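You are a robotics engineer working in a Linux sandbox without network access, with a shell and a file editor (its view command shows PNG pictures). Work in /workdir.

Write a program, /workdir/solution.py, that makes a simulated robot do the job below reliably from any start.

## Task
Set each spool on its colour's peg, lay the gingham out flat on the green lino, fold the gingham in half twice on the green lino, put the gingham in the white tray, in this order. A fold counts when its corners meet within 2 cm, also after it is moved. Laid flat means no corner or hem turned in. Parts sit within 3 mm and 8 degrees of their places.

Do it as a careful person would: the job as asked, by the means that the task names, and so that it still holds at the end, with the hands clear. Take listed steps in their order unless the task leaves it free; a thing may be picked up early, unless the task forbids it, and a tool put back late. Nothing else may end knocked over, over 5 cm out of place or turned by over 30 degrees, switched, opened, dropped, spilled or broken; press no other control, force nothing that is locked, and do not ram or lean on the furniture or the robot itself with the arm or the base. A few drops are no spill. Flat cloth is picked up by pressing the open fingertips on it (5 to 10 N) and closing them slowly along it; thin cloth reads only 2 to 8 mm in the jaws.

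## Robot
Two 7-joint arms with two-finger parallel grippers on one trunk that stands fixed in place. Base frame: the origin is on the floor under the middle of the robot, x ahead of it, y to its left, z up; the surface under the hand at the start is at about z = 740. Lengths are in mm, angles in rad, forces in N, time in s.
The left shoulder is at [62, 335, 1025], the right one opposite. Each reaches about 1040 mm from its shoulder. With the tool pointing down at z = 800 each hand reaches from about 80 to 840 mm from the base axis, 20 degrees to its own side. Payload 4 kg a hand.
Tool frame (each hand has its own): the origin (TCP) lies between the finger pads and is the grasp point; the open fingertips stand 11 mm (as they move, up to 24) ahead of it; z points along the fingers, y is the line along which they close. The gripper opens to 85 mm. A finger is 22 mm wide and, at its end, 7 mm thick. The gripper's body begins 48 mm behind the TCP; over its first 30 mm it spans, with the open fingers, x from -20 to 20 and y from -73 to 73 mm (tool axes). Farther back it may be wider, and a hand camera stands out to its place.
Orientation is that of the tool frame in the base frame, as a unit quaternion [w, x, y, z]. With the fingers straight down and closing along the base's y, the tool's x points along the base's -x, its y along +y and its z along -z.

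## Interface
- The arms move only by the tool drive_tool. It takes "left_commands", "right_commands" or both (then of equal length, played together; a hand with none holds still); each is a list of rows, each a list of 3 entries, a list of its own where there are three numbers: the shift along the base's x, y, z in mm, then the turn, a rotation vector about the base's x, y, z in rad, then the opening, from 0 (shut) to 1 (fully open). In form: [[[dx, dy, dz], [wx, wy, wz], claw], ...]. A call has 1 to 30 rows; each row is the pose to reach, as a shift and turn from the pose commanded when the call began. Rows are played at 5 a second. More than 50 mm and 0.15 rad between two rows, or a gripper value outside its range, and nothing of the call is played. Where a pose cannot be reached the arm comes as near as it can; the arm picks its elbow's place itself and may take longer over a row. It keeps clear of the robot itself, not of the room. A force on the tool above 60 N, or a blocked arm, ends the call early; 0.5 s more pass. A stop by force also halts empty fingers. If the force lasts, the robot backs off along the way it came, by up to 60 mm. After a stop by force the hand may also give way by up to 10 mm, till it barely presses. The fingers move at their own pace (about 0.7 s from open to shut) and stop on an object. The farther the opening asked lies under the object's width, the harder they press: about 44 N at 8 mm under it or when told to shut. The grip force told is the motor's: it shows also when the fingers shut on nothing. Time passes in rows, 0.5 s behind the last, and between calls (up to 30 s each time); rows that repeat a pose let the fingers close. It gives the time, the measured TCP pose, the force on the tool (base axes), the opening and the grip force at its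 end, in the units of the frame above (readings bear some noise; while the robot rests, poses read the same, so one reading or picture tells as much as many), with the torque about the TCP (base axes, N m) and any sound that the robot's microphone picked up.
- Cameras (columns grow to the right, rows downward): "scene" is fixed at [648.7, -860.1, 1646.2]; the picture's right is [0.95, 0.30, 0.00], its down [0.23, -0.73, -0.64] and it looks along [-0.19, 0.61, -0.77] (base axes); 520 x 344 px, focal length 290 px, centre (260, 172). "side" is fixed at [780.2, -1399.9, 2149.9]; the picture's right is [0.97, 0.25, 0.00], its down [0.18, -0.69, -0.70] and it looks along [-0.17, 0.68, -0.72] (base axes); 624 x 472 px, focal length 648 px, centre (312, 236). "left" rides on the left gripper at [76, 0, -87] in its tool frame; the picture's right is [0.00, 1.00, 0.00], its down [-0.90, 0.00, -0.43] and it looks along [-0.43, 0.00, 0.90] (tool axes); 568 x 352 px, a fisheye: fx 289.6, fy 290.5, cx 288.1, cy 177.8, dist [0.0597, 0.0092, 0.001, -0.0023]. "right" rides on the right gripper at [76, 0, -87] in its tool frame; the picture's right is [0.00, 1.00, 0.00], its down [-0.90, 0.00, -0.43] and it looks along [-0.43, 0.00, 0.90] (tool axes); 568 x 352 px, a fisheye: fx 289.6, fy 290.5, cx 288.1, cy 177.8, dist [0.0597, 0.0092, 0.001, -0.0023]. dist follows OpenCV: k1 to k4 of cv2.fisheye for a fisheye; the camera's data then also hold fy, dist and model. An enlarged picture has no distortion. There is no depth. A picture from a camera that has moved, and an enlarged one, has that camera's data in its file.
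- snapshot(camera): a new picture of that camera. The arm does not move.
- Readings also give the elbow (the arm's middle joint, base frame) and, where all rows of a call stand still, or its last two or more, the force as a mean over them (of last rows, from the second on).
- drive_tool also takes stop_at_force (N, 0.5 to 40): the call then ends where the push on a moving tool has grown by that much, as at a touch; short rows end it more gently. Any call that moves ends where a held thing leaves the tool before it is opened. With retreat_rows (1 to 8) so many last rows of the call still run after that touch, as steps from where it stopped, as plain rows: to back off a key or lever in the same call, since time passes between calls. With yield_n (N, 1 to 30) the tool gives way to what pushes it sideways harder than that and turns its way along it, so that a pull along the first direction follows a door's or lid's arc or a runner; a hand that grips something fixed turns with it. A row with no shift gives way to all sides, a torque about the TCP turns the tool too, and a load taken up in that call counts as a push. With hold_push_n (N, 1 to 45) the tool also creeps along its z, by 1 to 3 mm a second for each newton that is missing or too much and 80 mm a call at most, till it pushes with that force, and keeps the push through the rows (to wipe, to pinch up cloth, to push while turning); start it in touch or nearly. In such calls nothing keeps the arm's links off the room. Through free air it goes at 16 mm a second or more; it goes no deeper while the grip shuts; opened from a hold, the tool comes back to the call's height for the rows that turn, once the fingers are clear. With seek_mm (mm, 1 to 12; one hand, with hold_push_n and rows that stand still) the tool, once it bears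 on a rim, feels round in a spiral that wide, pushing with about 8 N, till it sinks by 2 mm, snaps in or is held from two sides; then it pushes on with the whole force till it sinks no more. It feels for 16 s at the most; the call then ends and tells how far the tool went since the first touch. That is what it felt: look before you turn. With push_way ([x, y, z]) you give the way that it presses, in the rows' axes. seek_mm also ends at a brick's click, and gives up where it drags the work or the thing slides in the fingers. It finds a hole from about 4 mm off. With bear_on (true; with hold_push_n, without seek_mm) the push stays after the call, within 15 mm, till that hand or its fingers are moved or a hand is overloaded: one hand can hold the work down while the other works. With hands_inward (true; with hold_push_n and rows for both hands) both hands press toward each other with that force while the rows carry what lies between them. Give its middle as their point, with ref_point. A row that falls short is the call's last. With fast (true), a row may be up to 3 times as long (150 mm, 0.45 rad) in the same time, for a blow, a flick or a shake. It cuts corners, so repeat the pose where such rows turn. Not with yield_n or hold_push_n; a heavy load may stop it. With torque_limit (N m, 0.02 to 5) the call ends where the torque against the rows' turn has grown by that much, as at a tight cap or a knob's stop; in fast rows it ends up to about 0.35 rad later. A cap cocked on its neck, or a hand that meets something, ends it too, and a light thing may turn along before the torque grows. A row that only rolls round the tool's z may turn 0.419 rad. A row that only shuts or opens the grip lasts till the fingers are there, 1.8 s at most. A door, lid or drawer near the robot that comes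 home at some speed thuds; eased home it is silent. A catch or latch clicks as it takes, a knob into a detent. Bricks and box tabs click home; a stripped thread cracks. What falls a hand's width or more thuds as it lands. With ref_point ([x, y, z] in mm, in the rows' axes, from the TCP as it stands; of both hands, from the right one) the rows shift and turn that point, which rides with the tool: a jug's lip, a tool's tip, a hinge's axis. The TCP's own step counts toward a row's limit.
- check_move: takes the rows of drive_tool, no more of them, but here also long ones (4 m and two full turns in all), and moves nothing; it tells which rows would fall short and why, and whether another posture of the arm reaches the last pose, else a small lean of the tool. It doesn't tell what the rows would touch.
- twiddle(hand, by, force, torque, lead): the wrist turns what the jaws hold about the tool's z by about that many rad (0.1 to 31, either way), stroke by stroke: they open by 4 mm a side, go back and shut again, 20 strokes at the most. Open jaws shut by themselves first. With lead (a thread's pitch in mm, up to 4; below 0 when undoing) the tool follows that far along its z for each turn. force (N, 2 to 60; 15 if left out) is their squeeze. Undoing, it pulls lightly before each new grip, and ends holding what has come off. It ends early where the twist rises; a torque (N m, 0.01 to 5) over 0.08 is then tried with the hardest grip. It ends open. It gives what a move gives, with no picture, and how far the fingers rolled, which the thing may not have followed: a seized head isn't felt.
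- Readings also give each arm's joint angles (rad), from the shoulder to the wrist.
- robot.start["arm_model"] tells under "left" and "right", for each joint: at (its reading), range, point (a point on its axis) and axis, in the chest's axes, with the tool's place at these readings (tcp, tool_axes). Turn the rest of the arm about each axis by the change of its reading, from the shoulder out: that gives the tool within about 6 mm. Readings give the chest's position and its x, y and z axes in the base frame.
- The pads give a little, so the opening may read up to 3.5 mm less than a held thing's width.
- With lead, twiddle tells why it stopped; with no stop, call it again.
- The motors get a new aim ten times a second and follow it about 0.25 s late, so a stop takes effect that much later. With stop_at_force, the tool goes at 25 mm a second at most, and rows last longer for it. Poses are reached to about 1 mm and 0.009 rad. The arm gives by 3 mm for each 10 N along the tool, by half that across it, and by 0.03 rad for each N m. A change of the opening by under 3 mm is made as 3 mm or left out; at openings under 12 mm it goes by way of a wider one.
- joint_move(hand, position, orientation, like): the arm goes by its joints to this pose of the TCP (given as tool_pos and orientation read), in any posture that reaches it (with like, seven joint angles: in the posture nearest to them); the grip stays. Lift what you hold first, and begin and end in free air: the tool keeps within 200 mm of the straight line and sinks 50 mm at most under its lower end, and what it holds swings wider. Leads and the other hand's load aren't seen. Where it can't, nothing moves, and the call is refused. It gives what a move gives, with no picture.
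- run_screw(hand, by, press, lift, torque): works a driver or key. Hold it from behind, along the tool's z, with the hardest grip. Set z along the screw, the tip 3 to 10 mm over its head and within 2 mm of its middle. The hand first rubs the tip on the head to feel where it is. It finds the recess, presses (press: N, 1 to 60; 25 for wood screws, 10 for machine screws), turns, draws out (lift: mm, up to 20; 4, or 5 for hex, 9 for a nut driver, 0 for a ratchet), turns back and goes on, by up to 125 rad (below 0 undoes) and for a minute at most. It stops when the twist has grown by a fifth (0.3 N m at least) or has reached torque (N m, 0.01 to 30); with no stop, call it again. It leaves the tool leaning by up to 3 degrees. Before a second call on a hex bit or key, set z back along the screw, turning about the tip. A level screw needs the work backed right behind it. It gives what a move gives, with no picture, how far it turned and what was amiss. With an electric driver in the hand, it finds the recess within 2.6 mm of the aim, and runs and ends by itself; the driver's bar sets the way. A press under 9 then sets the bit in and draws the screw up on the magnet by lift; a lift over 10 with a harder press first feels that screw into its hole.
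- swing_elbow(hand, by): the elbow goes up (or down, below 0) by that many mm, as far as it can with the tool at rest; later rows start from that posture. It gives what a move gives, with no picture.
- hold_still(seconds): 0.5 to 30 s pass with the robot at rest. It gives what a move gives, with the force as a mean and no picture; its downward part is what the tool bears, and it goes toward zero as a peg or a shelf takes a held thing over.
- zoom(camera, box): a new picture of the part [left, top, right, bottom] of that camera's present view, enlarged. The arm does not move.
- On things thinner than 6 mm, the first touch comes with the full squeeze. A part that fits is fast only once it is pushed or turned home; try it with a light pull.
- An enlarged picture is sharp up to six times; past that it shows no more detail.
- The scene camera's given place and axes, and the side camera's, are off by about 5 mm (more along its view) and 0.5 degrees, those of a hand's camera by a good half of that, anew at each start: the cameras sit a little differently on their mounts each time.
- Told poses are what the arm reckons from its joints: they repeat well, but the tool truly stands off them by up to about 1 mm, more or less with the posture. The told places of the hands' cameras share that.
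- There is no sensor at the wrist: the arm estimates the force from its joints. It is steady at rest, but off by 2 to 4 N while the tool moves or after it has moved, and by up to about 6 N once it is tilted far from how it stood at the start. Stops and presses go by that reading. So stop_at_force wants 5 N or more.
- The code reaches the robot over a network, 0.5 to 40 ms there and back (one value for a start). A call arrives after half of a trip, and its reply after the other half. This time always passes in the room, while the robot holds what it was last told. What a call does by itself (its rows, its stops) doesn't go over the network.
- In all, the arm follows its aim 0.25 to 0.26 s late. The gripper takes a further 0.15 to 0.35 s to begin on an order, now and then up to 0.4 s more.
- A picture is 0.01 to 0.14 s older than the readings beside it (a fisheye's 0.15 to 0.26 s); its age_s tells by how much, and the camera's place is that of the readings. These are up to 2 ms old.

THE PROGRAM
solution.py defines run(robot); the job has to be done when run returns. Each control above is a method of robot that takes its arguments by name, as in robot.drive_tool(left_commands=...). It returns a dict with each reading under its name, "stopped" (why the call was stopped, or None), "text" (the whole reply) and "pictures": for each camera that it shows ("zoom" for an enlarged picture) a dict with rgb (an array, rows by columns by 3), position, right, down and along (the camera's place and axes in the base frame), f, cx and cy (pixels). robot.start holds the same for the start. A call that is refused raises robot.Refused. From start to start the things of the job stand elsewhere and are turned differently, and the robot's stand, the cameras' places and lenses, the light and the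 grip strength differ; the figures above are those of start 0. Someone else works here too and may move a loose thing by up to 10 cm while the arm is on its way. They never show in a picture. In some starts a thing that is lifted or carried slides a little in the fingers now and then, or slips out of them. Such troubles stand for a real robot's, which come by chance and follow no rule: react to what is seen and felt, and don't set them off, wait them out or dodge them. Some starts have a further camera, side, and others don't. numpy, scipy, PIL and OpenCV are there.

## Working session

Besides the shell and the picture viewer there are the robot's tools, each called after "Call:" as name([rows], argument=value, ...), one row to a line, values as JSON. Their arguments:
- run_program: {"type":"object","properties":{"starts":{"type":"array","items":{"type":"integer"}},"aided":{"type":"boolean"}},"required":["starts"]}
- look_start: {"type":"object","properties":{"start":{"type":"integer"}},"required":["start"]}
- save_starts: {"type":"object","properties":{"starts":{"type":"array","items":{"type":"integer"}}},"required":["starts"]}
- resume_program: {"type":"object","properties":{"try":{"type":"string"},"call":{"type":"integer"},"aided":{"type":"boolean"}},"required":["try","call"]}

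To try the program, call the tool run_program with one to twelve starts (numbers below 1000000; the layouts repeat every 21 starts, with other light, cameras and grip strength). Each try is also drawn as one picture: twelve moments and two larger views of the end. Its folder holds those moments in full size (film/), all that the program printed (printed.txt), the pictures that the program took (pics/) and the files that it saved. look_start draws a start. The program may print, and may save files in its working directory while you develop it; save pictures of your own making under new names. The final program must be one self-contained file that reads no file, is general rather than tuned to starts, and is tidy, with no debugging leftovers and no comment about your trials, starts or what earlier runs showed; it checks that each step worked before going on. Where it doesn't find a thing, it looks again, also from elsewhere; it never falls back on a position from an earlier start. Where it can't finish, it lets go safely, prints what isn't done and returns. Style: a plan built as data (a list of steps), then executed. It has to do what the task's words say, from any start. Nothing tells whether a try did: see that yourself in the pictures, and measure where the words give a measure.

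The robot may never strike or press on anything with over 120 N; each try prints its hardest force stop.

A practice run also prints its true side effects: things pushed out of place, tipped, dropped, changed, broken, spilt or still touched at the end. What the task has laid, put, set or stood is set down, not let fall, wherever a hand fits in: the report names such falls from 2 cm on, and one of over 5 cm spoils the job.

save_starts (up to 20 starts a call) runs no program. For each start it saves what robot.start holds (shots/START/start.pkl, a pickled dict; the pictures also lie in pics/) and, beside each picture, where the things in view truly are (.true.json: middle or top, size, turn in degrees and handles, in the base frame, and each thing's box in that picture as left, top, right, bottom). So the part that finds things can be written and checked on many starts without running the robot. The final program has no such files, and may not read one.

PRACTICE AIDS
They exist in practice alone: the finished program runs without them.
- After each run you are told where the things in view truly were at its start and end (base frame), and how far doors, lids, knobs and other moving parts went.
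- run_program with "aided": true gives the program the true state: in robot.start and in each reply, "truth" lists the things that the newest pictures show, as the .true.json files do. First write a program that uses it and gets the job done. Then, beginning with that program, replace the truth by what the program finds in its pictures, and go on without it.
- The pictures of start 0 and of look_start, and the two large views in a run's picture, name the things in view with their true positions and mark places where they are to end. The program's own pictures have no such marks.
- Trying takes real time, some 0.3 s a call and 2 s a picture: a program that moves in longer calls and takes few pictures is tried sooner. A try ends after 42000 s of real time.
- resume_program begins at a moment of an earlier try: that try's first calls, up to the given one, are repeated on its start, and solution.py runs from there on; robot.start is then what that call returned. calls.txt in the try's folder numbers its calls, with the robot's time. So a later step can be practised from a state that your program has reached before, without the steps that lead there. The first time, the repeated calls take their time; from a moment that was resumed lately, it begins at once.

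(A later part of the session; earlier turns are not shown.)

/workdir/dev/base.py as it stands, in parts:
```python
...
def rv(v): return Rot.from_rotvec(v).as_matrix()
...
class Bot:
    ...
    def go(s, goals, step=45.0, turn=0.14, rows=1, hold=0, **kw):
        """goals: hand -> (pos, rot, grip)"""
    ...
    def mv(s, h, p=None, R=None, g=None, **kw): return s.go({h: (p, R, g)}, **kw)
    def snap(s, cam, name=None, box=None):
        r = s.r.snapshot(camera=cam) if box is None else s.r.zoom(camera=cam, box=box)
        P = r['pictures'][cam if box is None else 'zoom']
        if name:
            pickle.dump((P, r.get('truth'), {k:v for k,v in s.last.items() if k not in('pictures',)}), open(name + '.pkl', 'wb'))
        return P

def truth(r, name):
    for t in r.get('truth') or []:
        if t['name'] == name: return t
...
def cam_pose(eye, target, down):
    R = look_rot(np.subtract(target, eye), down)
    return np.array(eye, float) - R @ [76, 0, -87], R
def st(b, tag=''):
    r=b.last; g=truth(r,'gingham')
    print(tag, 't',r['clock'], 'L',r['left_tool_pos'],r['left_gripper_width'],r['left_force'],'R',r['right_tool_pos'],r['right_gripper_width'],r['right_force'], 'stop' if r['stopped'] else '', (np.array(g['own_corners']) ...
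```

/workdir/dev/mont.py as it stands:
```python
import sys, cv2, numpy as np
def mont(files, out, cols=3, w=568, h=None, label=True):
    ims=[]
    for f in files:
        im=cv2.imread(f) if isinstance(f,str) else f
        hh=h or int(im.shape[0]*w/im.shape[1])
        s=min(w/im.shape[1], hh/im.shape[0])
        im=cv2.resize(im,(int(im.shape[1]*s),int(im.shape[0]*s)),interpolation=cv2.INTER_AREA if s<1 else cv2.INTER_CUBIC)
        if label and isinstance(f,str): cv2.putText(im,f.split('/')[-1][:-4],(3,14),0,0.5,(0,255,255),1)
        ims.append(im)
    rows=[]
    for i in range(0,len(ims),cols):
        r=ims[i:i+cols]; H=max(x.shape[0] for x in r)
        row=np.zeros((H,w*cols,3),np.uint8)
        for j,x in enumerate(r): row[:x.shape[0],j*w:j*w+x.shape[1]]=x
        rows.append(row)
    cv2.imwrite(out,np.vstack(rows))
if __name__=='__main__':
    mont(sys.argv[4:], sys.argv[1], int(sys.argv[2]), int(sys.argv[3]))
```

Call:
run_program(starts=[0], aided=true)

```text
start 0: the program ran to its end; ended at 36 s after 15 calls; force stops 0; side effects: cover fabric is still touched; picture: runs/004_start0/film.png
truly, at the start (base frame, mm): red linen spool middle [565.0, 176.0, 769.0], turned 163.0 degrees; green linen spool middle [574.0, 238.0, 769.0], turned -177.0 degrees; blue linen spool middle [334.0, 231.0, 769.0], turned -153.0 degrees; yellow linen spool middle [383.0, 207.0, 769.0], turned -90.0 degrees; black linen spool middle [503.0, 207.0, 769.0], turned -90.0 degrees; gingham middle [723.0, 247.0, 761.0], its own corners [[741.0, 226.0, 743.0], [740.0, 115.0, 752.0], [776.0, 162.0, 754.0], [647.0, 346.0, 741.0]], 26% lying open; green lino top [540.0, -85.0, 740.0], turned -90.0 degrees; fabric tray top [432.0, -390.0,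 744.0], turned -80.0 degrees; thread stand middle [443.0, 295.0, 772.0], turned -90.0 degrees; thread board middle [443.0, 255.0, 744.0], turned -90.0 degrees
truly, at the end (base frame, mm): red linen spool middle [565.0, 176.0, 769.0], turned 163.0 degrees; green linen spool middle [574.0, 238.0, 769.0], turned -177.0 degrees; blue linen spool middle [334.0, 231.0, 769.0], turned -153.0 degrees; yellow linen spool middle [383.0, 207.0, 769.0], turned -90.0 degrees; black linen spool middle [503.0, 207.0, 769.0], turned -90.0 degrees; gingham middle [509.0, 87.0, 1064.0], its own corners [[563.0, 100.0, 862.0], [465.0, 29.0, 1016.0], [533.0, 33.0, 1089.0], [465.0, 135.0, 976.0]], 10% lying open; green lino top [540.0, -85.0, 740.0], turned -90.0 degrees; fabric tray top [432.0, -390.0, 744.0], turned -80.0 degrees; white tray middle [432.0, -390.0, 755.0], turned -80.0 degrees; yellow painting t-shirt middle [716.0, -410.0, 775.0], its own corners (two of the hem, then the upper outer ends) [[797.0, -414.0, 742.0], [721.0, -433.0, 741.0], [700.0, -311.0, 741.0], [777.0, -483.0, 743.0]], the middle of its top edge [624.0, -357.0, 742.0], 17% lying open; thread board middle [443.0, 255.0, 744.0], turned -90.0 degrees; thread stand middle [443.0, 295.0, 772.0], turned -90.0 degrees
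above t 4.7 L [703.1, 246.5, 861.0] 59.6 [-0.4, -0.3, 1.0] R [450.2, -350.1, 1050.2] 85.2 [-2.5, 2.2, -1.0]  ([[741, 226, 743], [740, 115, 752], [776, 162, 754], [647, 346, 741]], 0.26)
down t 6.4 L [703.4, 247.3, 775.8] 59.6 [-1.1, -0.3, -0.3] R [450.1, -350.1, 1050.3] 85.2 [-2.6, 1.9, -1.3]  ([[741, 226, 743], [739, 114, 753], [773, 160, 754], [646, 346, 741]], 0.26)
closed t 23.5 L [703.3, 247.4, 775.9] 7.6 [-0.7, -0.2, 0.5] R [450.1, -350.1, 1050.3] 85.2 [-2.7, 1.9, -1.2]  ([[743, 226, 741], [730, 118, 759], [755, 163, 767], [649, 345, 741]], 0.24)
up t 26.1 L [623.4, 246.9, 1000.8] 7.6 [-0.4, -0.4, -0.3] R [450.2, -350.1, 1050.3] 85.2 [-2.2, 2.1, -1.0]  ([[628, 263, 741], [661, 178, 869], [700, 237, 940], [570, 227, 826]], 0.11)
up2 t 29.6 L [500.1, 99.9, 1150.4] 7.6 [0.0, 0.0, -1.1] R [450.1, -350.1, 1050.3] 85.2 [-1.8, 1.8, -0.8]  ([[536, 160, 863], [542, 33, 1017], [577, 91, 1090], [452, 81, 975]], 0.1)
112.58635759353638
[ 460.99453143 -251.04921712 1041.40936213] [[-2.04325462e-02  9.93883735e-01  1.08524804e-01]
 [-1.83892916e-01 -1.10431526e-01  9.76723233e-01]
 [ 9.82733894e-01  1.98769044e-16  1.85024576e-01]]
every row is in reach
look t 33.8 L [500.2, 99.9, 1150.4] 7.6 [0.6, -0.7, -0.6] R [461.0, -251.4, 1041.6] 85.2 [0.2, 1.4, -4.9]  ([[534, 155, 862], [544, 34, 1017], [576, 93, 1089], [451, 81, 975]], 0.1)
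[-0.867, 0.988, -0.475, 1.902, -1.066, 1.555, 2.686]
turn t 36.0 L [500.5, 99.8, 1150.9] 7.6 [0.5, -1.4, -1.1] R [460.9, -251.3, 1041.6] 85.2 [0.2, 2.6, -4.2]  ([[562, 99, 861], [464, 29, 1017], [532, 31, 1089], [465, 138, 976]], 0.1)
154.37129545211792
```

```bash
cd /workdir/runs/004_start0/pics && cat ../calls.txt | tr '\n' ';' && python3 /workdir/dev/mont.py /workdir/view/m.png 3 480 $(ls *.png | grep -v ^000)
```

```text
1 2.2 s drive_tool;2 4.7 s drive_tool;3 6.4 s drive_tool;4 23.5 s drive_tool;5 23.5 s snapshot;6 26.1 s drive_tool;7 29.6 s drive_tool;8 29.7 s zoom;9 29.7 s snapshot;10 29.8 s snapshot;11 29.8 s check_move;12 33.8 s drive_tool;13 33.8 s zoom;14 36.0 s drive_tool;15 36.0 s zoom;
```

View /workdir/view/m.png

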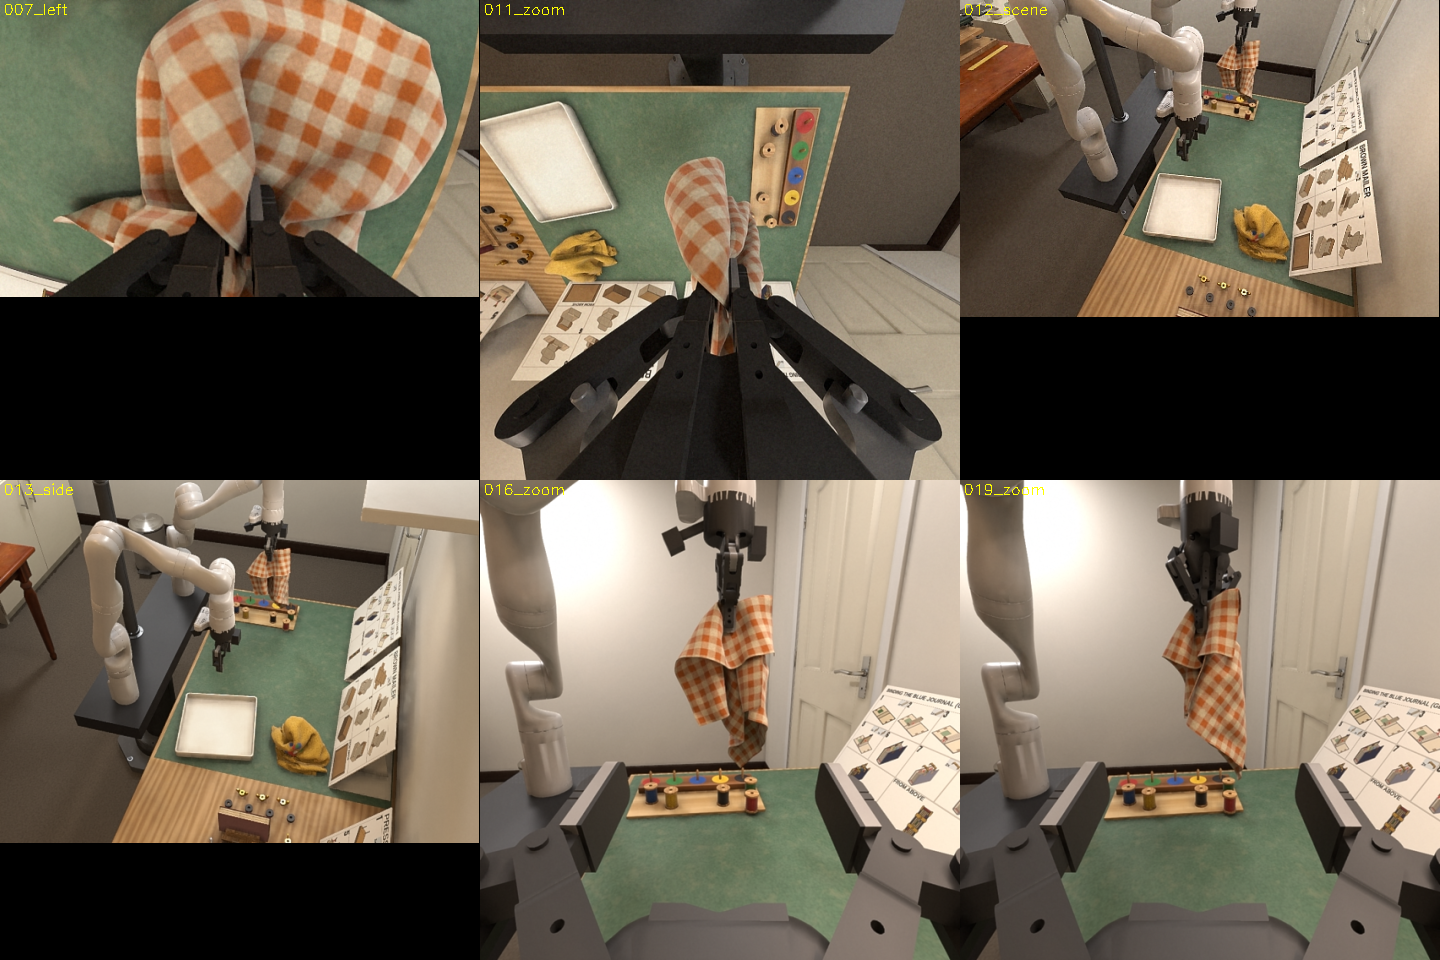

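```bash
cd /workdir && cat >> dev/base.py <<'E'
def axes(z, x):
    z=np.array(z,float); z/=np.linalg.norm(z); x=np.array(x,float); x-=z*(x@z); x/=np.linalg.norm(x)
    return np.column_stack([x,np.cross(z,x),z])
def corners(b):
    return np.array(truth(b.last,'gingham')['own_corners'])
E
cat > dev/e3.py <<'E'
def run(robot):
    b = Bot(robot)
    t=time.time()
    b.mv('left', [500,60,1230], hold=2); st(b,'up')
    C=corners(b); c=C[np.argmin(C[:,2])]
    R=axes([0.3,1,-0.1],[0,0,1])
    b.mv('right', c+[0,0,15]-R[:,2]*100, R); st(b,'pre')
    b.snap('right',box=[84,0,484,352])
    b.mv('right', c+[0,0,15]-R[:,2]*5, R); st(b,'at')
    b.snap('right',box=[84,0,484,352])
    b.mv('right', g=0); st(b,'closed')
    b.snap('right',box=[84,0,484,352])
    b.go({'right':([500,-60,1100],None,None),'left':([480,160,1150],None,None)}); st(b,'side')
    b.snap('side')
    b.mv('left', g=1); st(b,'open')
    R2=axes([0.3,0.5,-1],[0,0,1])
    p,R=cam_pose([450,330,1100],[500,-60,1000],[0,0,-1])
    b.go({'right':([500,-60,1220],R2,None),'left':([480,300,1200],None,None)}); st(b,'hang')
    b.mv('left',p,R); st(b,'look')
    b.snap('left',box=[84,0,484,352]); b.snap('side')
    for k in range(2):
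        b.mv('right',None,rv([0,0,-0.8])@b.cmd['right'][1]); st(b,'turn')
        b.snap('left',box=[84,0,484,352])
    print(time.time()-t)
E
cat dev/base.py dev/e3.py > solution.py
```

```text
(no output)
```

Call:
resume_program(try="004_start0", call=14, aided=true)

```text
start 0: the program ran to its end; ended at 57 s after 18 calls; force stops 0; side effects: cover fabric is still touched; picture: runs/005_start0/film.png
truly, at the start (base frame, mm): red linen spool middle [565.0, 176.0, 769.0], turned 163.0 degrees; green linen spool middle [574.0, 238.0, 769.0], turned -177.0 degrees; blue linen spool middle [334.0, 231.0, 769.0], turned -153.0 degrees; yellow linen spool middle [383.0, 207.0, 769.0], turned -90.0 degrees; black linen spool middle [503.0, 207.0, 769.0], turned -90.0 degrees; gingham middle [723.0, 247.0, 761.0], its own corners [[741.0, 226.0, 743.0], [740.0, 115.0, 752.0], [776.0, 162.0, 754.0], [647.0, 346.0, 741.0]], 26% lying open; green lino top [540.0, -85.0, 740.0], turned -90.0 degrees; fabric tray top [432.0, -390.0, 744.0], turned -80.0 degrees; thread stand middle [443.0, 295.0, 772.0], turned -90.0 degrees; thread board middle [443.0, 255.0, 744.0], turned -90.0 degrees
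truly, at the end (base frame, mm): red linen spool middle [565.0, 176.0, 769.0], turned 163.0 degrees; green linen spool middle [574.0, 238.0, 769.0], turned -177.0 degrees; blue linen spool middle [334.0, 231.0, 769.0], turned -153.0 degrees; yellow linen spool middle [383.0, 207.0, 769.0], turned -90.0 degrees; black linen spool middle [503.0, 207.0, 769.0], turned -90.0 degrees; gingham middle [526.0, -75.0, 994.0], its own corners [[494.0, -55.0, 1207.0], [503.0, -21.0, 949.0], [473.0, -57.0, 760.0], [519.0, -24.0, 891.0]], 8% lying open; green lino top [540.0, -85.0, 740.0], turned -90.0 degrees; fabric tray top [432.0, -390.0, 744.0], turned -80.0 degrees; thread stand middle [443.0, 295.0, 772.0], turned -90.0 degrees; thread board middle [443.0, 255.0, 744.0], turned -90.0 degrees
-0.387, 2.128, -1.67, 1.192, 2.634]
right_elbow: [247.8, -408.0, 1392.9]
left joints allow a turn about the tool's z of: [6.283, -0.698]
right joints allow a turn about the tool's z of: [5.585, -0.349]
chest position: [0.0, 0.1, 1024.7]
chest axes: [[1.0, 0.0, 0.0], [0.0, 1.0, 0.0], [0.0, 0.0, 1.0]]
side t 45.7 L [479.6, 169.9, 1130.7] 7.6 [0.1, 0.2, -0.6] R [499.3, -60.1, 1099.3] 1.6 [0.8, 1.7, -4.3]  ([[501, -55, 1086], [447, 71, 1014], [476, 69, 1089], [466, 221, 955]], 0.15)
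SHORT left [ 480.  160. 1150.] [ 480.2  169.4 1130.7] 1.6
right_finger_force: 43.9
right_joint angles: [-0.363, 0.513, -0.387, 2.126, -1.67, 1.194, 2.635]
right_elbow: [248.9, -408.1, 1391.9]
left joints allow a turn about the tool's z of: [6.283, -0.698]
chest position: [0.0, 0.1, 1024.7]
chest axes: [[1.0, 0.0, 0.0], [0.0, 1.0, 0.0], [0.0, 0.0, 1.0]]
open t 47.3 L [480.2, 169.4, 1130.7] 85.2 [0.1, 0.2, -0.1] R [499.7, -59.7, 1099.1] 1.6 [0.8, 1.6, -4.7]  ([[501, -54, 1086], [467, -36, 857], [570, -62, 742], [431, 35, 812]], 0.11)
SHORT left [ 480.  300. 1200.] [ 479.9  310.2 1181.4]  1.236, -0.323, 1.312, 0.682]
right_elbow: [133.1, -311.0, 1438.9]
left joints allow a turn about the tool's z of: [5.411, -1.047]
right joints allow a turn about the tool's z of: [3.84, -2.443]
chest position: [0.0, 0.1, 1024.7]
chest axes: [[1.0, 0.0001, 0.0], [-0.0001, 1.0, 0.0], [0.0, 0.0, 1.0]]
hang t 50.0 L [479.9, 310.2, 1181.4] 85.2 [-0.9, -1.0, -1.1] R [500.1, -60.0, 1220.1] 1.6 [-2.7, 0.7, 0.7]  ([[496, -66, 1208], [484, -87, 960], [540, -78, 764], [480, -56, 893]], 0.08)
SHORT left [ 463.  231. 1042.] [ 476.   297.4 1152.2] : 1.6
right_finger_force: 43.5
right_joint angles: [0.328, 0.18, -0.038, 1.237, -0.325, 1.311, 0.684]
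right_elbow: [133.1, -311.0, 1438.9]
left joints allow a turn about the tool's z of: [5.76, -0.349]
chest position: [0.0, 0.1, 1024.7]
chest axes: [[1.0, 0.0, 0.0], [0.0, 1.0, 0.0], [0.0, 0.0, 1.0]]
look t 53.4 L [476.0, 297.4, 1152.2] 85.2 [-1.6, -0.3, -1.7] R [499.8, -59.8, 1219.9] 1.6 [-2.5, 1.1, -0.2]  ([[496, -66, 1207], [484, -84, 958], [539, -76, 763], [477, -52, 892]], 0.08)
turn t 55.4 L [476.0, 297.1, 1152.2] 85.2 [-1.5, -0.4, -1.6] R [499.9, -59.0, 1220.3] 1.6 [-3.2, -1.5, -4.1]  ([[493, -61, 1208], [473, -27, 952], [476, -77, 762], [496, -14, 892]], 0.08)
turn t 57.2 L [475.9, 296.9, 1152.3] 85.2 [-1.5, -0.5, -1.6] R [500.0, -59.5, 1219.5] 1.6 [-1.3, -2.2, -3.1]  ([[494, -55, 1207], [503, -22, 949], [474, -56, 760], [520, -23, 892]], 0.08)
132.48354697227478
```

```bash
cd /workdir/runs/005_start0/pics && cat ../calls.txt | tr '\n' ';' && grep -E '^(up|pre|at|closed|SHORT)' ../printed.txt | cut -c1-260; python3 /workdir/dev/mont.py /workdir/view/m.png 4 400 $(ls *.png | grep -v ^000)
```

```text
1 2.2 s drive_tool;2 4.7 s drive_tool;3 6.4 s drive_tool;4 23.5 s drive_tool;5 23.5 s snapshot;6 26.1 s drive_tool;7 29.6 s drive_tool;8 29.7 s zoom;9 29.7 s snapshot;10 29.8 s snapshot;11 29.8 s check_move;12 33.8 s drive_tool;13 33.8 s zoom;14 36.0 s drive_tool;15 39.0 s drive_tool;16 41.0 s drive_tool;17 41.1 s zoom;18 42.3 s drive_tool;19 42.3 s zoom;20 44.1 s drive_tool;21 44.1 s zoom;22 45.7 s drive_tool;23 45.7 s snapshot;24 47.3 s drive_tool;25 50.0 s drive_tool;26 53.4 s drive_tool;27 53.5 s zoom;28 53.5 s snapshot;29 55.4 s drive_tool;30 55.5 s zoom;31 57.2 s drive_tool;32 57.2 s zoom;SHORT left [ 500.   60. 1230.] [ 500.2   69.9 1210.6]  85.2
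up t 39.0 L [500.2, 69.9, 1210.6] 7.6 [-0.5, -0.4, -0.7] R [461.0, -251.4, 1041.5] 85.2 [0.0, 2.8, -4.3]  ([[560, 70, 921], [465, -1, 1076], [534, 3, 1149], [461, 105, 1036]], 0.1)
pre t 41.0 L [500.1, 69.6, 1210.6] 7.6 [-0.2, 0.3, -1.0] R [531.7, -25.0, 945.2] 85.2 [-0.1, 1.4, -4.6]  ([[562, 69, 921], [465, -1, 1076], [533, 3, 1149], [461, 104, 1036]], 0.1)
at t 42.3 L [500.0, 69.6, 1210.7] 7.6 [0.1, 0.5, -0.8] R [558.8, 66.0, 936.0] 85.2 [-0.2, -0.9, -3.1]  ([[563, 70, 921], [464, -1, 1076], [533, 3, 1149], [462, 105, 1036]], 0.1)
closed t 44.1 L [500.0, 69.6, 1210.8] 7.6 [-0.1, 0.5, -0.7] R [558.3, 65.9, 936.3] 1.6 [0.7, 0.4, -2.3]  ([[560, 71, 922], [465, -1, 1076], [533, 3, 1149], [461, 105, 1036]], 0.1)
SHORT left [ 480.  160. 1150.] [ 479.6  169.9 1130.7] -0.387, 2.128, -1.67, 1.192, 2.634]
SHORT left [ 480.  160. 1150.] [ 480.2  169.4 1130.7] 1.6
SHORT left [ 480.  300. 1200.] [ 479.9  310.2 1181.4]  1.236, -0.323, 1.312, 0.682]
SHORT left [ 463.  231. 1042.] [ 476.   297.4 1152.2] : 1.6
```

View /workdir/view/m.png

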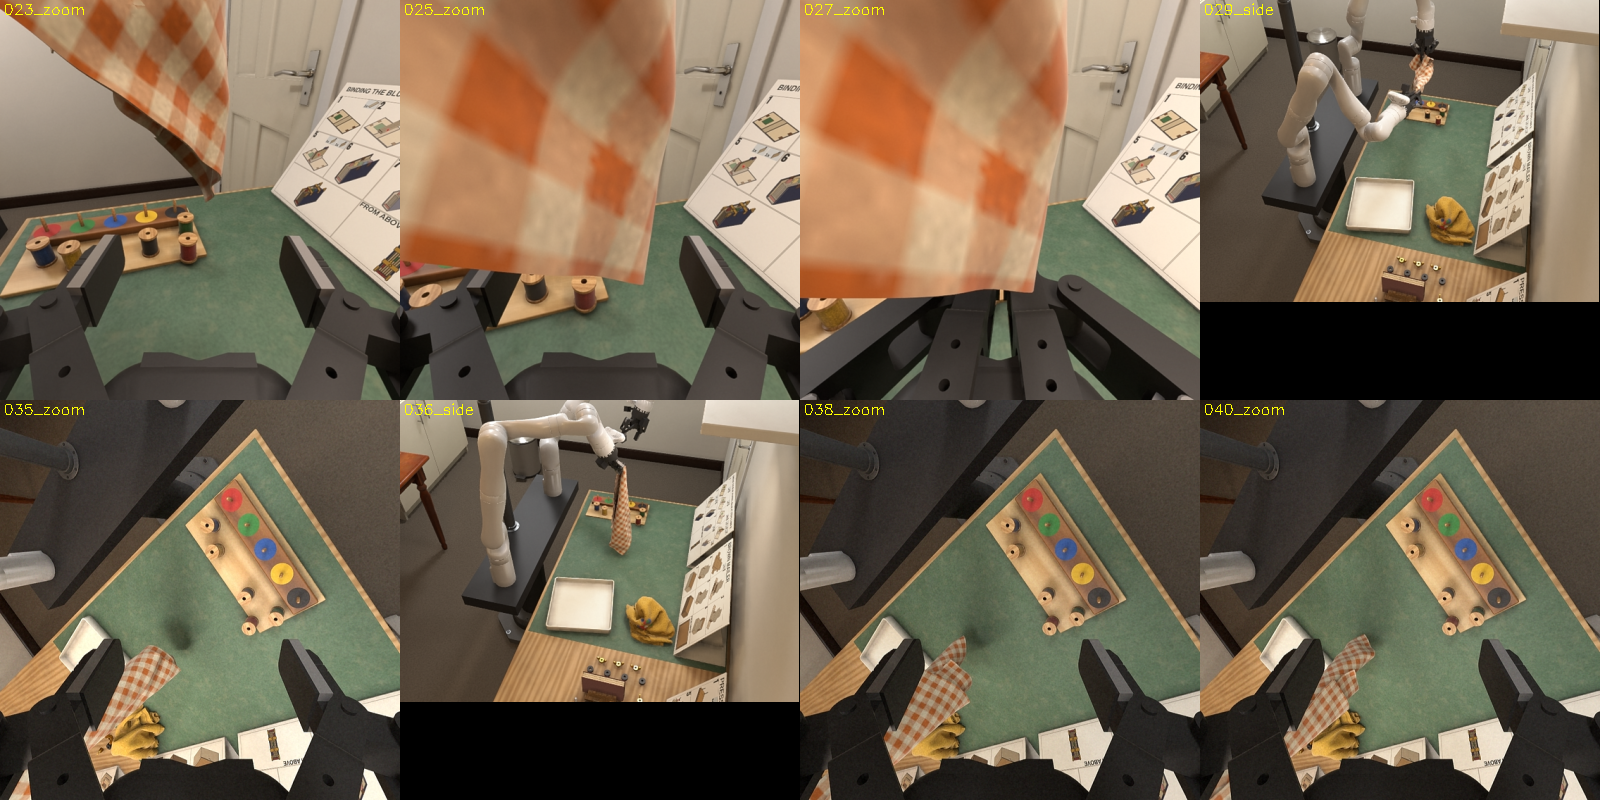

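```bash
cd /workdir
cat > dev/motion.py <<'E'
import cv2
import numpy as np
from scipy.spatial.transform import Rotation

HANDS = ("left", "right")
SHOULDER = {"left": np.array([62.0, 335.0, 1025.0]), "right": np.array([62.0, -335.0, 1025.0])}
UPPER_ARM, FOREARM, HAND_LENGTH = 421.0, 314.0, 310.0
FULL_OPENING = 85.0
DOWN = np.diag([-1.0, 1.0, -1.0])
CAMERA_AT = np.array([76.0, 0.0, -87.0])
UP = np.array([0.0, 0.0, 1.0])


def norm(v):
    return float(np.linalg.norm(v))


def unit(v):
    v = np.asarray(v, float)
    return v / max(norm(v), 1e-9)


def at(xy, z):
    return np.array([xy[0], xy[1], z], float)


def heading(v):
    return float(np.arctan2(v[1], v[0]))


def toward(angle):
    return np.array([np.cos(angle), np.sin(angle)])


def across(v):
    return np.array([-v[1], v[0]], float)


def wrap(angle, period=2 * np.pi):
    return (angle + period / 2) % period - period / 2


def rotation(vector):
    return Rotation.from_rotvec(vector).as_matrix()


def other(hand):
    return HANDS[hand == "left"]


def tip_ahead(width):
    """How far the fingertips stand ahead of the TCP at this opening."""
    return float(np.sqrt(57.15 ** 2 - (width / 2 - 4.9) ** 2) - 32.8)


class Pose:
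    """A hand's place, its yaw (not wrapped), the way and angle its tips lean, and its opening."""

    def __init__(self, p, yaw, lean=(0.0, 0.0), width=FULL_OPENING):
        self.p, self.yaw = np.array(p, float), float(yaw)
        self.lean, self.width = np.array(lean, float), float(width)

    @property
    def axes(self):
        return rotation([self.lean[1], -self.lean[0], 0]) @ rotation([0, 0, self.yaw]) @ DOWN

    def but(self, **changes):
        return Pose(**{**vars(self), **changes})

    def shifted(self, shift):
        return self.but(p=self.p + shift)

    def blend(self, goal, t):
        return Pose(**{k: v + t * (vars(goal)[k] - v) for k, v in vars(self).items()})


def split_axes(axes):
    """The yaw and lean of a tool frame."""
    z = axes[:, 2]
    lean = unit(z[:2]) * np.arccos(np.clip(-z[2], -1, 1))
    upright = rotation([lean[1], -lean[0], 0]).T @ axes
    return heading(-upright[:, 0]), lean


def mid_yaw(hand, p):
    """The yaw at which the wrist's last joint stands in the middle of its range."""
    return heading(np.asarray(p)[:2] - SHOULDER[hand][:2]) + np.pi


def easy_yaw(hand, p, yaw, period=np.pi):
    """Of the yaws that are alike, the one that leaves the wrist most room."""
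    middle = mid_yaw(hand, p)
    return middle + wrap(yaw - middle, period)


def in_reach(hand, pose, margin=18.0):
    z = pose.axes[:, 2]
    arm = pose.p - HAND_LENGTH * z - SHOULDER[hand]
    d = norm(arm)
    if not 265 < d < UPPER_ARM + FOREARM - margin:
        return False
    along = (d * d + UPPER_ARM ** 2 - FOREARM ** 2) / (2 * d)
    elbow = along * arm / d + np.sqrt(UPPER_ARM ** 2 - along ** 2) * unit(UP - arm * arm[2] / d ** 2)
    return unit(arm - elbow) @ z > np.cos(1.9)


def reachable(hand, pose):
    """The pose, with the tips leaning away from the shoulder as far as the arm needs."""
    outward = unit(pose.p[:2] - SHOULDER[hand][:2])
    for angle in np.arange(0, 1.3, 0.03):
        trial = pose.but(lean=pose.lean + angle * outward)
        if in_reach(hand, trial):
            return trial
    return pose


class Arms:
    """Moves the hands through absolute poses."""

    def __init__(self, robot):
        self.robot, self.last = robot, robot.start
        self.asked = {h: 0.0 if self.last[h + "_finger_force"] > 5 else self.opening(h) for h in HANDS}

    def opening(self, hand):
        return min(float(self.last[hand + "_gripper_width"]), FULL_OPENING)

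    def force(self, hand):
        return np.array(self.last[hand + "_force"], float)

    def pose(self, hand):
        w, x, y, z = self.last[hand + "_orientation"]
        yaw, lean = split_axes(Rotation.from_quat([x, y, z, w]).as_matrix())
        p = self.last[hand + "_tool_pos"]
        roll = self.last[hand + "_joint angles"][6] * (1 if hand == "left" else -1)
        guess = mid_yaw(hand, p) - roll
        return Pose(p, guess + wrap(yaw - guess), lean, self.asked[hand])

    def move(self, paths, step=45.0, turn=0.14, **options):
        """Takes each hand through its list of poses; the lists are equally long and played together."""
        now = {h: self.pose(h) for h in paths}
        rows = {h: [] for h in paths}
        for goals in zip(*paths.values()):
            legs = [(now[h], goal) for h, goal in zip(paths, goals)]
            count = max(self.rows_needed(a, b, step, turn) for a, b in legs)
            for h, (a, b) in zip(paths, legs):
                rows[h] += [a.blend(b, (i + 1) / count) for i in range(count)]
                now[h] = b
        for first in range(0, len(next(iter(rows.values()))), 30):
            part = {h: rows[h][first:first + 30] for h in paths}
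            self.last = self.robot.drive_tool(**{h + "_commands": self.encode(h, part[h]) for h in paths}, **options)
            self.asked.update({h: part[h][-1].width for h in paths})
            if self.last["stopped"]:
                return False
            if "hold_push_n" not in options and any(norm(self.pose(h).p - part[h][-1].p) > 8 for h in paths):
                return False
        return True

    @staticmethod
    def rows_needed(a, b, step, turn):
        tilt, roll = norm(b.lean - a.lean), abs(b.yaw - a.yaw)
        upright = max(norm(a.lean), norm(b.lean)) < 0.5
        angle = np.hypot(tilt, roll) * 1.05 if upright else tilt + roll
        return int(max(1, np.ceil(norm(b.p - a.p) / step), np.ceil(angle / turn)))

    def encode(self, hand, poses):
        base = self.pose(hand)
        return [[(q.p - base.p).tolist(), Rotation.from_matrix(q.axes @ base.axes.T).as_rotvec().tolist(),
                 float(np.clip(q.width / FULL_OPENING, 0, 1))] for q in poses]

    def go(self, hand, *poses, **options):
        return self.move({hand: poses}, **options)

    def grip(self, widths):
        self.move({h: [self.pose(h).but(width=w)] for h, w in widths.items()})
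E
cat > dev/dbg.py <<'E'

import pickle, time
def truth(r, name):
    for t in r.get('truth') or []:
        if t['name'] == name: return t
def corners(A):
    return np.array(truth(A.last,'gingham')['own_corners'])
def st(A, tag=''):
    r=A.last; g=truth(r,'gingham'); i=lambda v:np.round(v).astype(int).tolist()
    print(tag, 't',r['clock'], *[f"{h[0]}{i(r[h+'_tool_pos'])} w{r[h+'_gripper_width']} F{i(r[h+'_force'])} q7={r[h+'_joint angles'][6]:.1f}" for h in HANDS], 'STOP '+str(r['stopped']) if r['stopped'] else '', (i(g['own_corners']), g['lies_open']) if g else None, flush=True)
_move=Arms.move
def _m(self,paths,**kw):
    ok=_move(self,paths,**kw)
    if not ok: print('  NOT OK',{h:(np.round(p[-1].p),round(p[-1].yaw,2),np.round(p[-1].lean,2),np.round(self.pose(h).p),round(self.pose(h).yaw,2),self.last[h+'_joint angles']) for h,p in paths.items()},self.last['stopped'],[l for l in self.last['text'].split('\n') if not l.startswith(('left_','right_','chest','clock')) and 'joints allow' not in l],flush=True)
    return ok
Arms.move=_m
def zoom(A,cam,box=(84,0,484,352)):
    return A.robot.zoom(camera=cam,box=list(box))['pictures']['zoom']
E
python3 - <<'E'
import sys,pickle; sys.path.insert(0,'/workdir/dev')
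from motion import *
for s in range(10):
    d=pickle.load(open(f'/workdir/shots/{s}/start.pkl','rb'))
    print([(h, round(mid_yaw(h,d[h+'_tool_pos']),2), d[h+'_joint angles'][6], d['arm_model'][h]['axis'][6][2]) for h in HANDS])
E
```

```text
[('left', 3.21, -2.735, -1.0), ('right', 3.74, 2.459, 1.0)]
[('left', 3.31, -2.798, -1.0), ('right', 3.96, 2.334, 1.0)]
[('left', 3.33, -2.421, -1.0), ('right', 3.69, 2.454, 1.0)]
[('left', 3.04, 2.55, -1.0), ('right', 3.55, 2.449, 1.0)]
[('left', 3.05, 2.85, -1.0), ('right', 3.91, 2.368, 1.0)]
[('left', 3.11, 2.826, -1.0), ('right', 3.57, 2.498, 1.0)]
[('left', 3.03, 2.658, -1.0), ('right', 3.72, 2.492, 1.0)]
[('left', 3.05, 2.354, -1.0), ('right', 3.67, 2.417, 1.0)]
[('left', 3.12, 2.375, -1.0), ('right', 3.55, 2.505, 1.0)]
[('left', 3.04, 2.716, -1.0), ('right', 3.68, 2.423, 1.0)]
```

```bash
cd /workdir && cat >> dev/dbg.py <<'E'
TABLE=740.0
def pinch(A, spots, width=40.0, push=7, rows=1, pics=True):
    """spots: hand -> (xy, closing direction angle)"""
    P={}
    for h,(xy,a) in spots.items():
        P[h]=reachable(h,Pose(at(xy,TABLE+tip_ahead(width)+6), easy_yaw(h,xy,a-np.pi/2), width=width))
    A.move({h:[reachable(h,p.shifted([0,0,70])),p] for h,p in P.items()}); st(A,' over')
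    A.move({h:[p.shifted([0,0,-4])]*2 for h,p in P.items()},hold_push_n=push); st(A,' press')
    if pics:
        for h in P: zoom(A,h)
    A.move({h:[A.pose(h).but(width=width*(1-(i+1)/rows)) for i in range(rows)] for h in P},hold_push_n=push); st(A,' shut')
    A.move({h:[A.pose(h).shifted([0,0,30])] for h in P}); st(A,' lifted')
    if pics:
        for h in P: zoom(A,h)
def view(A,h,xy,z=1050):
    yaw=easy_yaw(h,xy,np.pi,2*np.pi)
    p=Pose(at(xy,z),yaw,0.2*toward(yaw+np.pi)); p.p+=at(toward(yaw)*60,0)
    A.go(h,reachable(h,p)); return zoom(A,h)
E
cat > dev/e4.py <<'E'
def run(robot):
    A=Arms(robot); t=time.time()
    l=A.pose('left'); r=A.pose('right')
    A.move({'left':[reachable('left',l.but(p=[400,-70,1060]))],'right':[r.but(p=[450,-380,1000],yaw=4.5)]}); st(A,'a')
    A.go('left',l.but(p=[420,-50,1020]),l.but(p=[600,110,830]),step=30); st(A,'laid')
    robot.snapshot(camera='side')
    C=corners(A); c=C[np.argmax(np.linalg.norm(C-A.pose('left').p,axis=1))]
    view(A,'right',c[:2],900)
    u=unit(A.pose('left').p[:2]-c[:2])
    pinch(A,{'right':(c[:2]+u*22,heading(u))})
    A.go('left',A.pose('left').but(width=85)); A.go('left',A.pose('left').but(p=[480,350,1000],yaw=4.0)); st(A,'rel')
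    r=A.pose('right')
    A.go('right',reachable('right',r.but(p=[450,0,1230])),reachable('right',r.but(p=[380,90,1230])),step=35); st(A,'hang')
    robot.snapshot(camera='side')
    A.go('right',reachable('right',r.but(p=[400,70,1170])),reachable('right',r.but(p=[660,-170,850])),step=30); st(A,'laid')
    robot.snapshot(camera='side')
    C=corners(A); c=C[np.argmax(np.linalg.norm(C-A.pose('right').p,axis=1))]
    view(A,'left',c[:2],950)
    u=unit(A.pose('right').p[:2]-c[:2])
    pinch(A,{'left':(c[:2]+u*22,heading(u)+np.pi/2)})
    print(time.time()-t)
E
cat dev/motion.py dev/dbg.py dev/e4.py > solution.py
cat > dev/show.sh <<'E'
#!/bin/bash
# show.sh RUN cols width [first last]
d=$(ls -d /workdir/runs/$1*|tail -1)
f=$(ls $d/pics/*.png | grep -v '/000_' | sed -n "${4:-1},${5:-1000}p")
python3 /workdir/dev/mont.py /workdir/view/m.png $2 $3 $f
E
chmod +x dev/show.sh
```

```text
(no output)
```

Call:
resume_program(try="004_start0", call=7, aided=true)

```text
start 0: the program ran to its end; ended at 65 s after 25 calls; force stops 0; side effects: cover fabric is still touched; picture: runs/006_start0/film.png
truly, at the start (base frame, mm): red linen spool middle [565.0, 176.0, 769.0], turned 163.0 degrees; green linen spool middle [574.0, 238.0, 769.0], turned -177.0 degrees; blue linen spool middle [334.0, 231.0, 769.0], turned -153.0 degrees; yellow linen spool middle [383.0, 207.0, 769.0], turned -90.0 degrees; black linen spool middle [503.0, 207.0, 769.0], turned -90.0 degrees; gingham middle [723.0, 247.0, 761.0], its own corners [[741.0, 226.0, 743.0], [740.0, 115.0, 752.0], [776.0, 162.0, 754.0], [647.0, 346.0, 741.0]], 26% lying open; green lino top [540.0, -85.0, 740.0], turned -90.0 degrees; fabric tray top [432.0, -390.0, 744.0], turned -80.0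 degrees; thread stand middle [443.0, 295.0, 772.0], turned -90.0 degrees; thread board middle [443.0, 255.0, 744.0], turned -90.0 degrees
truly, at the end (base frame, mm): red linen spool middle [565.0, 176.0, 769.0], turned 163.0 degrees; green linen spool middle [574.0, 238.0, 769.0], turned -177.0 degrees; blue linen spool middle [334.0, 231.0, 769.0], turned -153.0 degrees; yellow linen spool middle [383.0, 207.0, 769.0], turned -90.0 degrees; black linen spool middle [503.0, 207.0, 769.0], turned -90.0 degrees; gingham middle [462.0, 12.0, 758.0], its own corners [[467.0, 58.0, 741.0], [477.0, -54.0, 741.0], [538.0, -77.0, 741.0], [406.0, -53.0, 741.0]], 19% lying open; green lino top [540.0, -85.0, 740.0], turned -90.0 degrees; fabric tray top [432.0, -390.0, 744.0], turned -80.0 degrees; thread board middle [443.0, 255.0, 744.0], turned -90.0 degrees; yellow painting t-shirt middle [716.0, -410.0, 775.0], its own corners (two of the hem, then the upper outer ends) [[797.0, -414.0, 742.0], [721.0, -433.0, 741.0], [700.0, -311.0, 741.0], [777.0, -483.0, 743.0]], the middle of its top edge [624.0, -357.0, 742.0], 17% lying open; thread stand middle [443.0, 295.0, 772.0], turned -90.0 degrees; mailer leaflet middle [932.0, -320.0, 873.0], turned -90.0 degrees; white tray middle [432.0, -390.0, 755.0], turned -80.0 degrees; binding leaflet middle [932.0, 150.0, 873.0], turned -90.0 degrees
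rm; short by 17.0 mm and 0.122 rad)']
 over t 36.8 l[443, 0, 1067] w7.2 F[3, 11, 1] q7=-3.1 r[420, -105, 944] w81.2 F[-5, -14, -5] q7=0.2  ([[478, 56, 778], [489, -67, 935], [520, -5, 1007], [396, -21, 891]], 0.1)
 press t 40.8 l[445, 0, 1065] w7.2 F[7, 12, -1] q7=-3.1 r[420, -98, 936] w40.0 F[-9, -12, -1] q7=-0.4  ([[480, 55, 777], [491, -66, 933], [521, -4, 1005], [396, -20, 890]], 0.1)
 shut t 42.2 l[445, 1, 1065] w7.2 F[7, 12, 0] q7=-3.1 r[420, -98, 936] w0.0 F[-9, -13, -1] q7=-0.4  ([[479, 55, 777], [491, -66, 933], [521, -3, 1005], [397, -20, 890]], 0.1)
  NOT OK {'right': (array([420., -98., 966.]), 3.94, array([0.16, 0.05]), array([ 417., -103.,  954.]), 3.95, [-0.096, 0.478, -1.012, 1.817, 0.586, 1.031, -0.339])} None []
 lifted t 43.0 l[446, 2, 1077] w7.6 F[8, 12, 20] q7=-3.1 r[417, -103, 954] w0.0 F[-8, -13, -23] q7=-0.3  ([[480, 51, 788], [494, -66, 946], [520, -1, 1016], [397, -20, 902]], 0.1)
  NOT OK {'left': (array([ 446.,    2., 1077.]), 6.3, array([ 0.01, -0.04]), array([ 449.,    9., 1068.]), 6.31, [1.309, 1.023, 1.932, 1.236, -1.155, 2.044, -3.049])} None []
  NOT OK {'left': (array([ 480.,  350., 1000.]), 4.0, array([ 0.  , -0.04]), array([472., 335., 996.]), 3.97, [0.745, 0.443, 1.173, 1.723, -0.499, 1.278, -0.274])} None []
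rel t 48.9 l[472, 335, 996] w85.2 F[-1, 0, 0] q7=-0.3 r[422, -95, 967] w0.0 F[0, 0, -1] q7=-0.3  ([[463, 48, 741], [468, -56, 741], [534, -84, 743], [405, -55, 741]], 0.19)
hang t 52.0 l[472, 335, 997] w85.2 F[0, 0, 0] q7=-0.3 r[380, 91, 1230] w0.0 F[-2, -1, -1] q7=-0.4  ([[463, 48, 741], [468, -56, 741], [534, -84, 743], [405, -55, 741]], 0.19)
laid t 56.4 l[472, 335, 997] w85.2 F[0, 0, 0] q7=-0.3 r[661, -171, 850] w0.0 F[-4, 0, 1] q7=0.0  ([[463, 48, 741], [468, -56, 741], [534, -84, 743], [405, -55, 741]], 0.19)
 over t 61.0 l[480, 32, 771] w40.4 F[0, 1, 6] q7=0.6 r[660, -170, 850] w0.0 F[-2, 1, 0] q7=0.0  ([[466, 51, 741], [466, -58, 741], [532, -87, 742], [404, -55, 741]], 0.19)
 press t 61.9 l[479, 31, 770] w40.8 F[1, 1, 10] q7=0.6 r[660, -170, 850] w0.0 F[-2, 0, 0] q7=0.0  ([[466, 51, 741], [466, -58, 741], [532, -87, 741], [404, -55, 741]], 0.19)
 shut t 63.7 l[477, 29, 777] w6.4 F[0, -1, 12] q7=0.6 r[660, -170, 850] w0.0 F[-2, 0, 0] q7=0.0  ([[463, 53, 741], [470, -57, 741], [533, -88, 742], [405, -53, 741]], 0.18)
 lifted t 65.1 l[476, 33, 801] w4.0 F[1, 1, 0] q7=0.6 r[660, -170, 850] w0.0 F[-2, 1, -2] q7=0.0  ([[467, 58, 741], [477, -54, 741], [538, -77, 741], [406, -53, 741]], 0.19)
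123.85943365097046
```

```bash
cd /workdir
python3 - <<'E'
s=open('/workdir/dev/dbg.py').read()
s=s.replace("    return ok\nArms.move","    if not ok and 'stop_at_force' not in kw and STRICT: raise SystemExit\n    return ok\nSTRICT=True\nArms.move")
open('/workdir/dev/dbg.py','w').write(s)
s=open('/workdir/dev/e4.py').read()
s=s.replace("""    l=A.pose('left'); r=A.pose('right')
    A.move({'left':[reachable('left',l.but(p=[400,-70,1060]))],'right':[r.but(p=[450,-380,1000],yaw=4.5)]}); st(A,'a')
    A.go('left',l.but(p=[420,-50,1020]),l.but(p=[600,110,830]),step=30); st(A,'laid')
""","""    G=np.array(truth(robot.start,'gingham')['centre'])
    A.move({'left':[Pose([600,G[1],950],np.pi,width=50)],'right':[Pose([450,-400,1000],np.pi)]}); st(A,'a')
    l=Pose([G[0]-25,G[1],790],np.pi,width=50)
    A.go('left',l.shifted([0,0,70]),l); A.grip({'left':0}); l=A.pose('left')
    A.go('left',*[reachable('left',l.but(p=p)) for p in ([680,G[1],950],[600,100,1100],[400,-70,1100])],step=35); st(A,'up')
    low=corners(A)[:,2].min(); z=1100-(low-745)
    A.go('left',*[reachable('left',l.but(p=p)) for p in ([420,-50,z],[620,130,830])],step=30); st(A,'laid')
""")
open('/workdir/dev/e4.py','w').write(s)
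E
cat dev/motion.py dev/dbg.py dev/e4.py > solution.py
```

```text
(no output)
```

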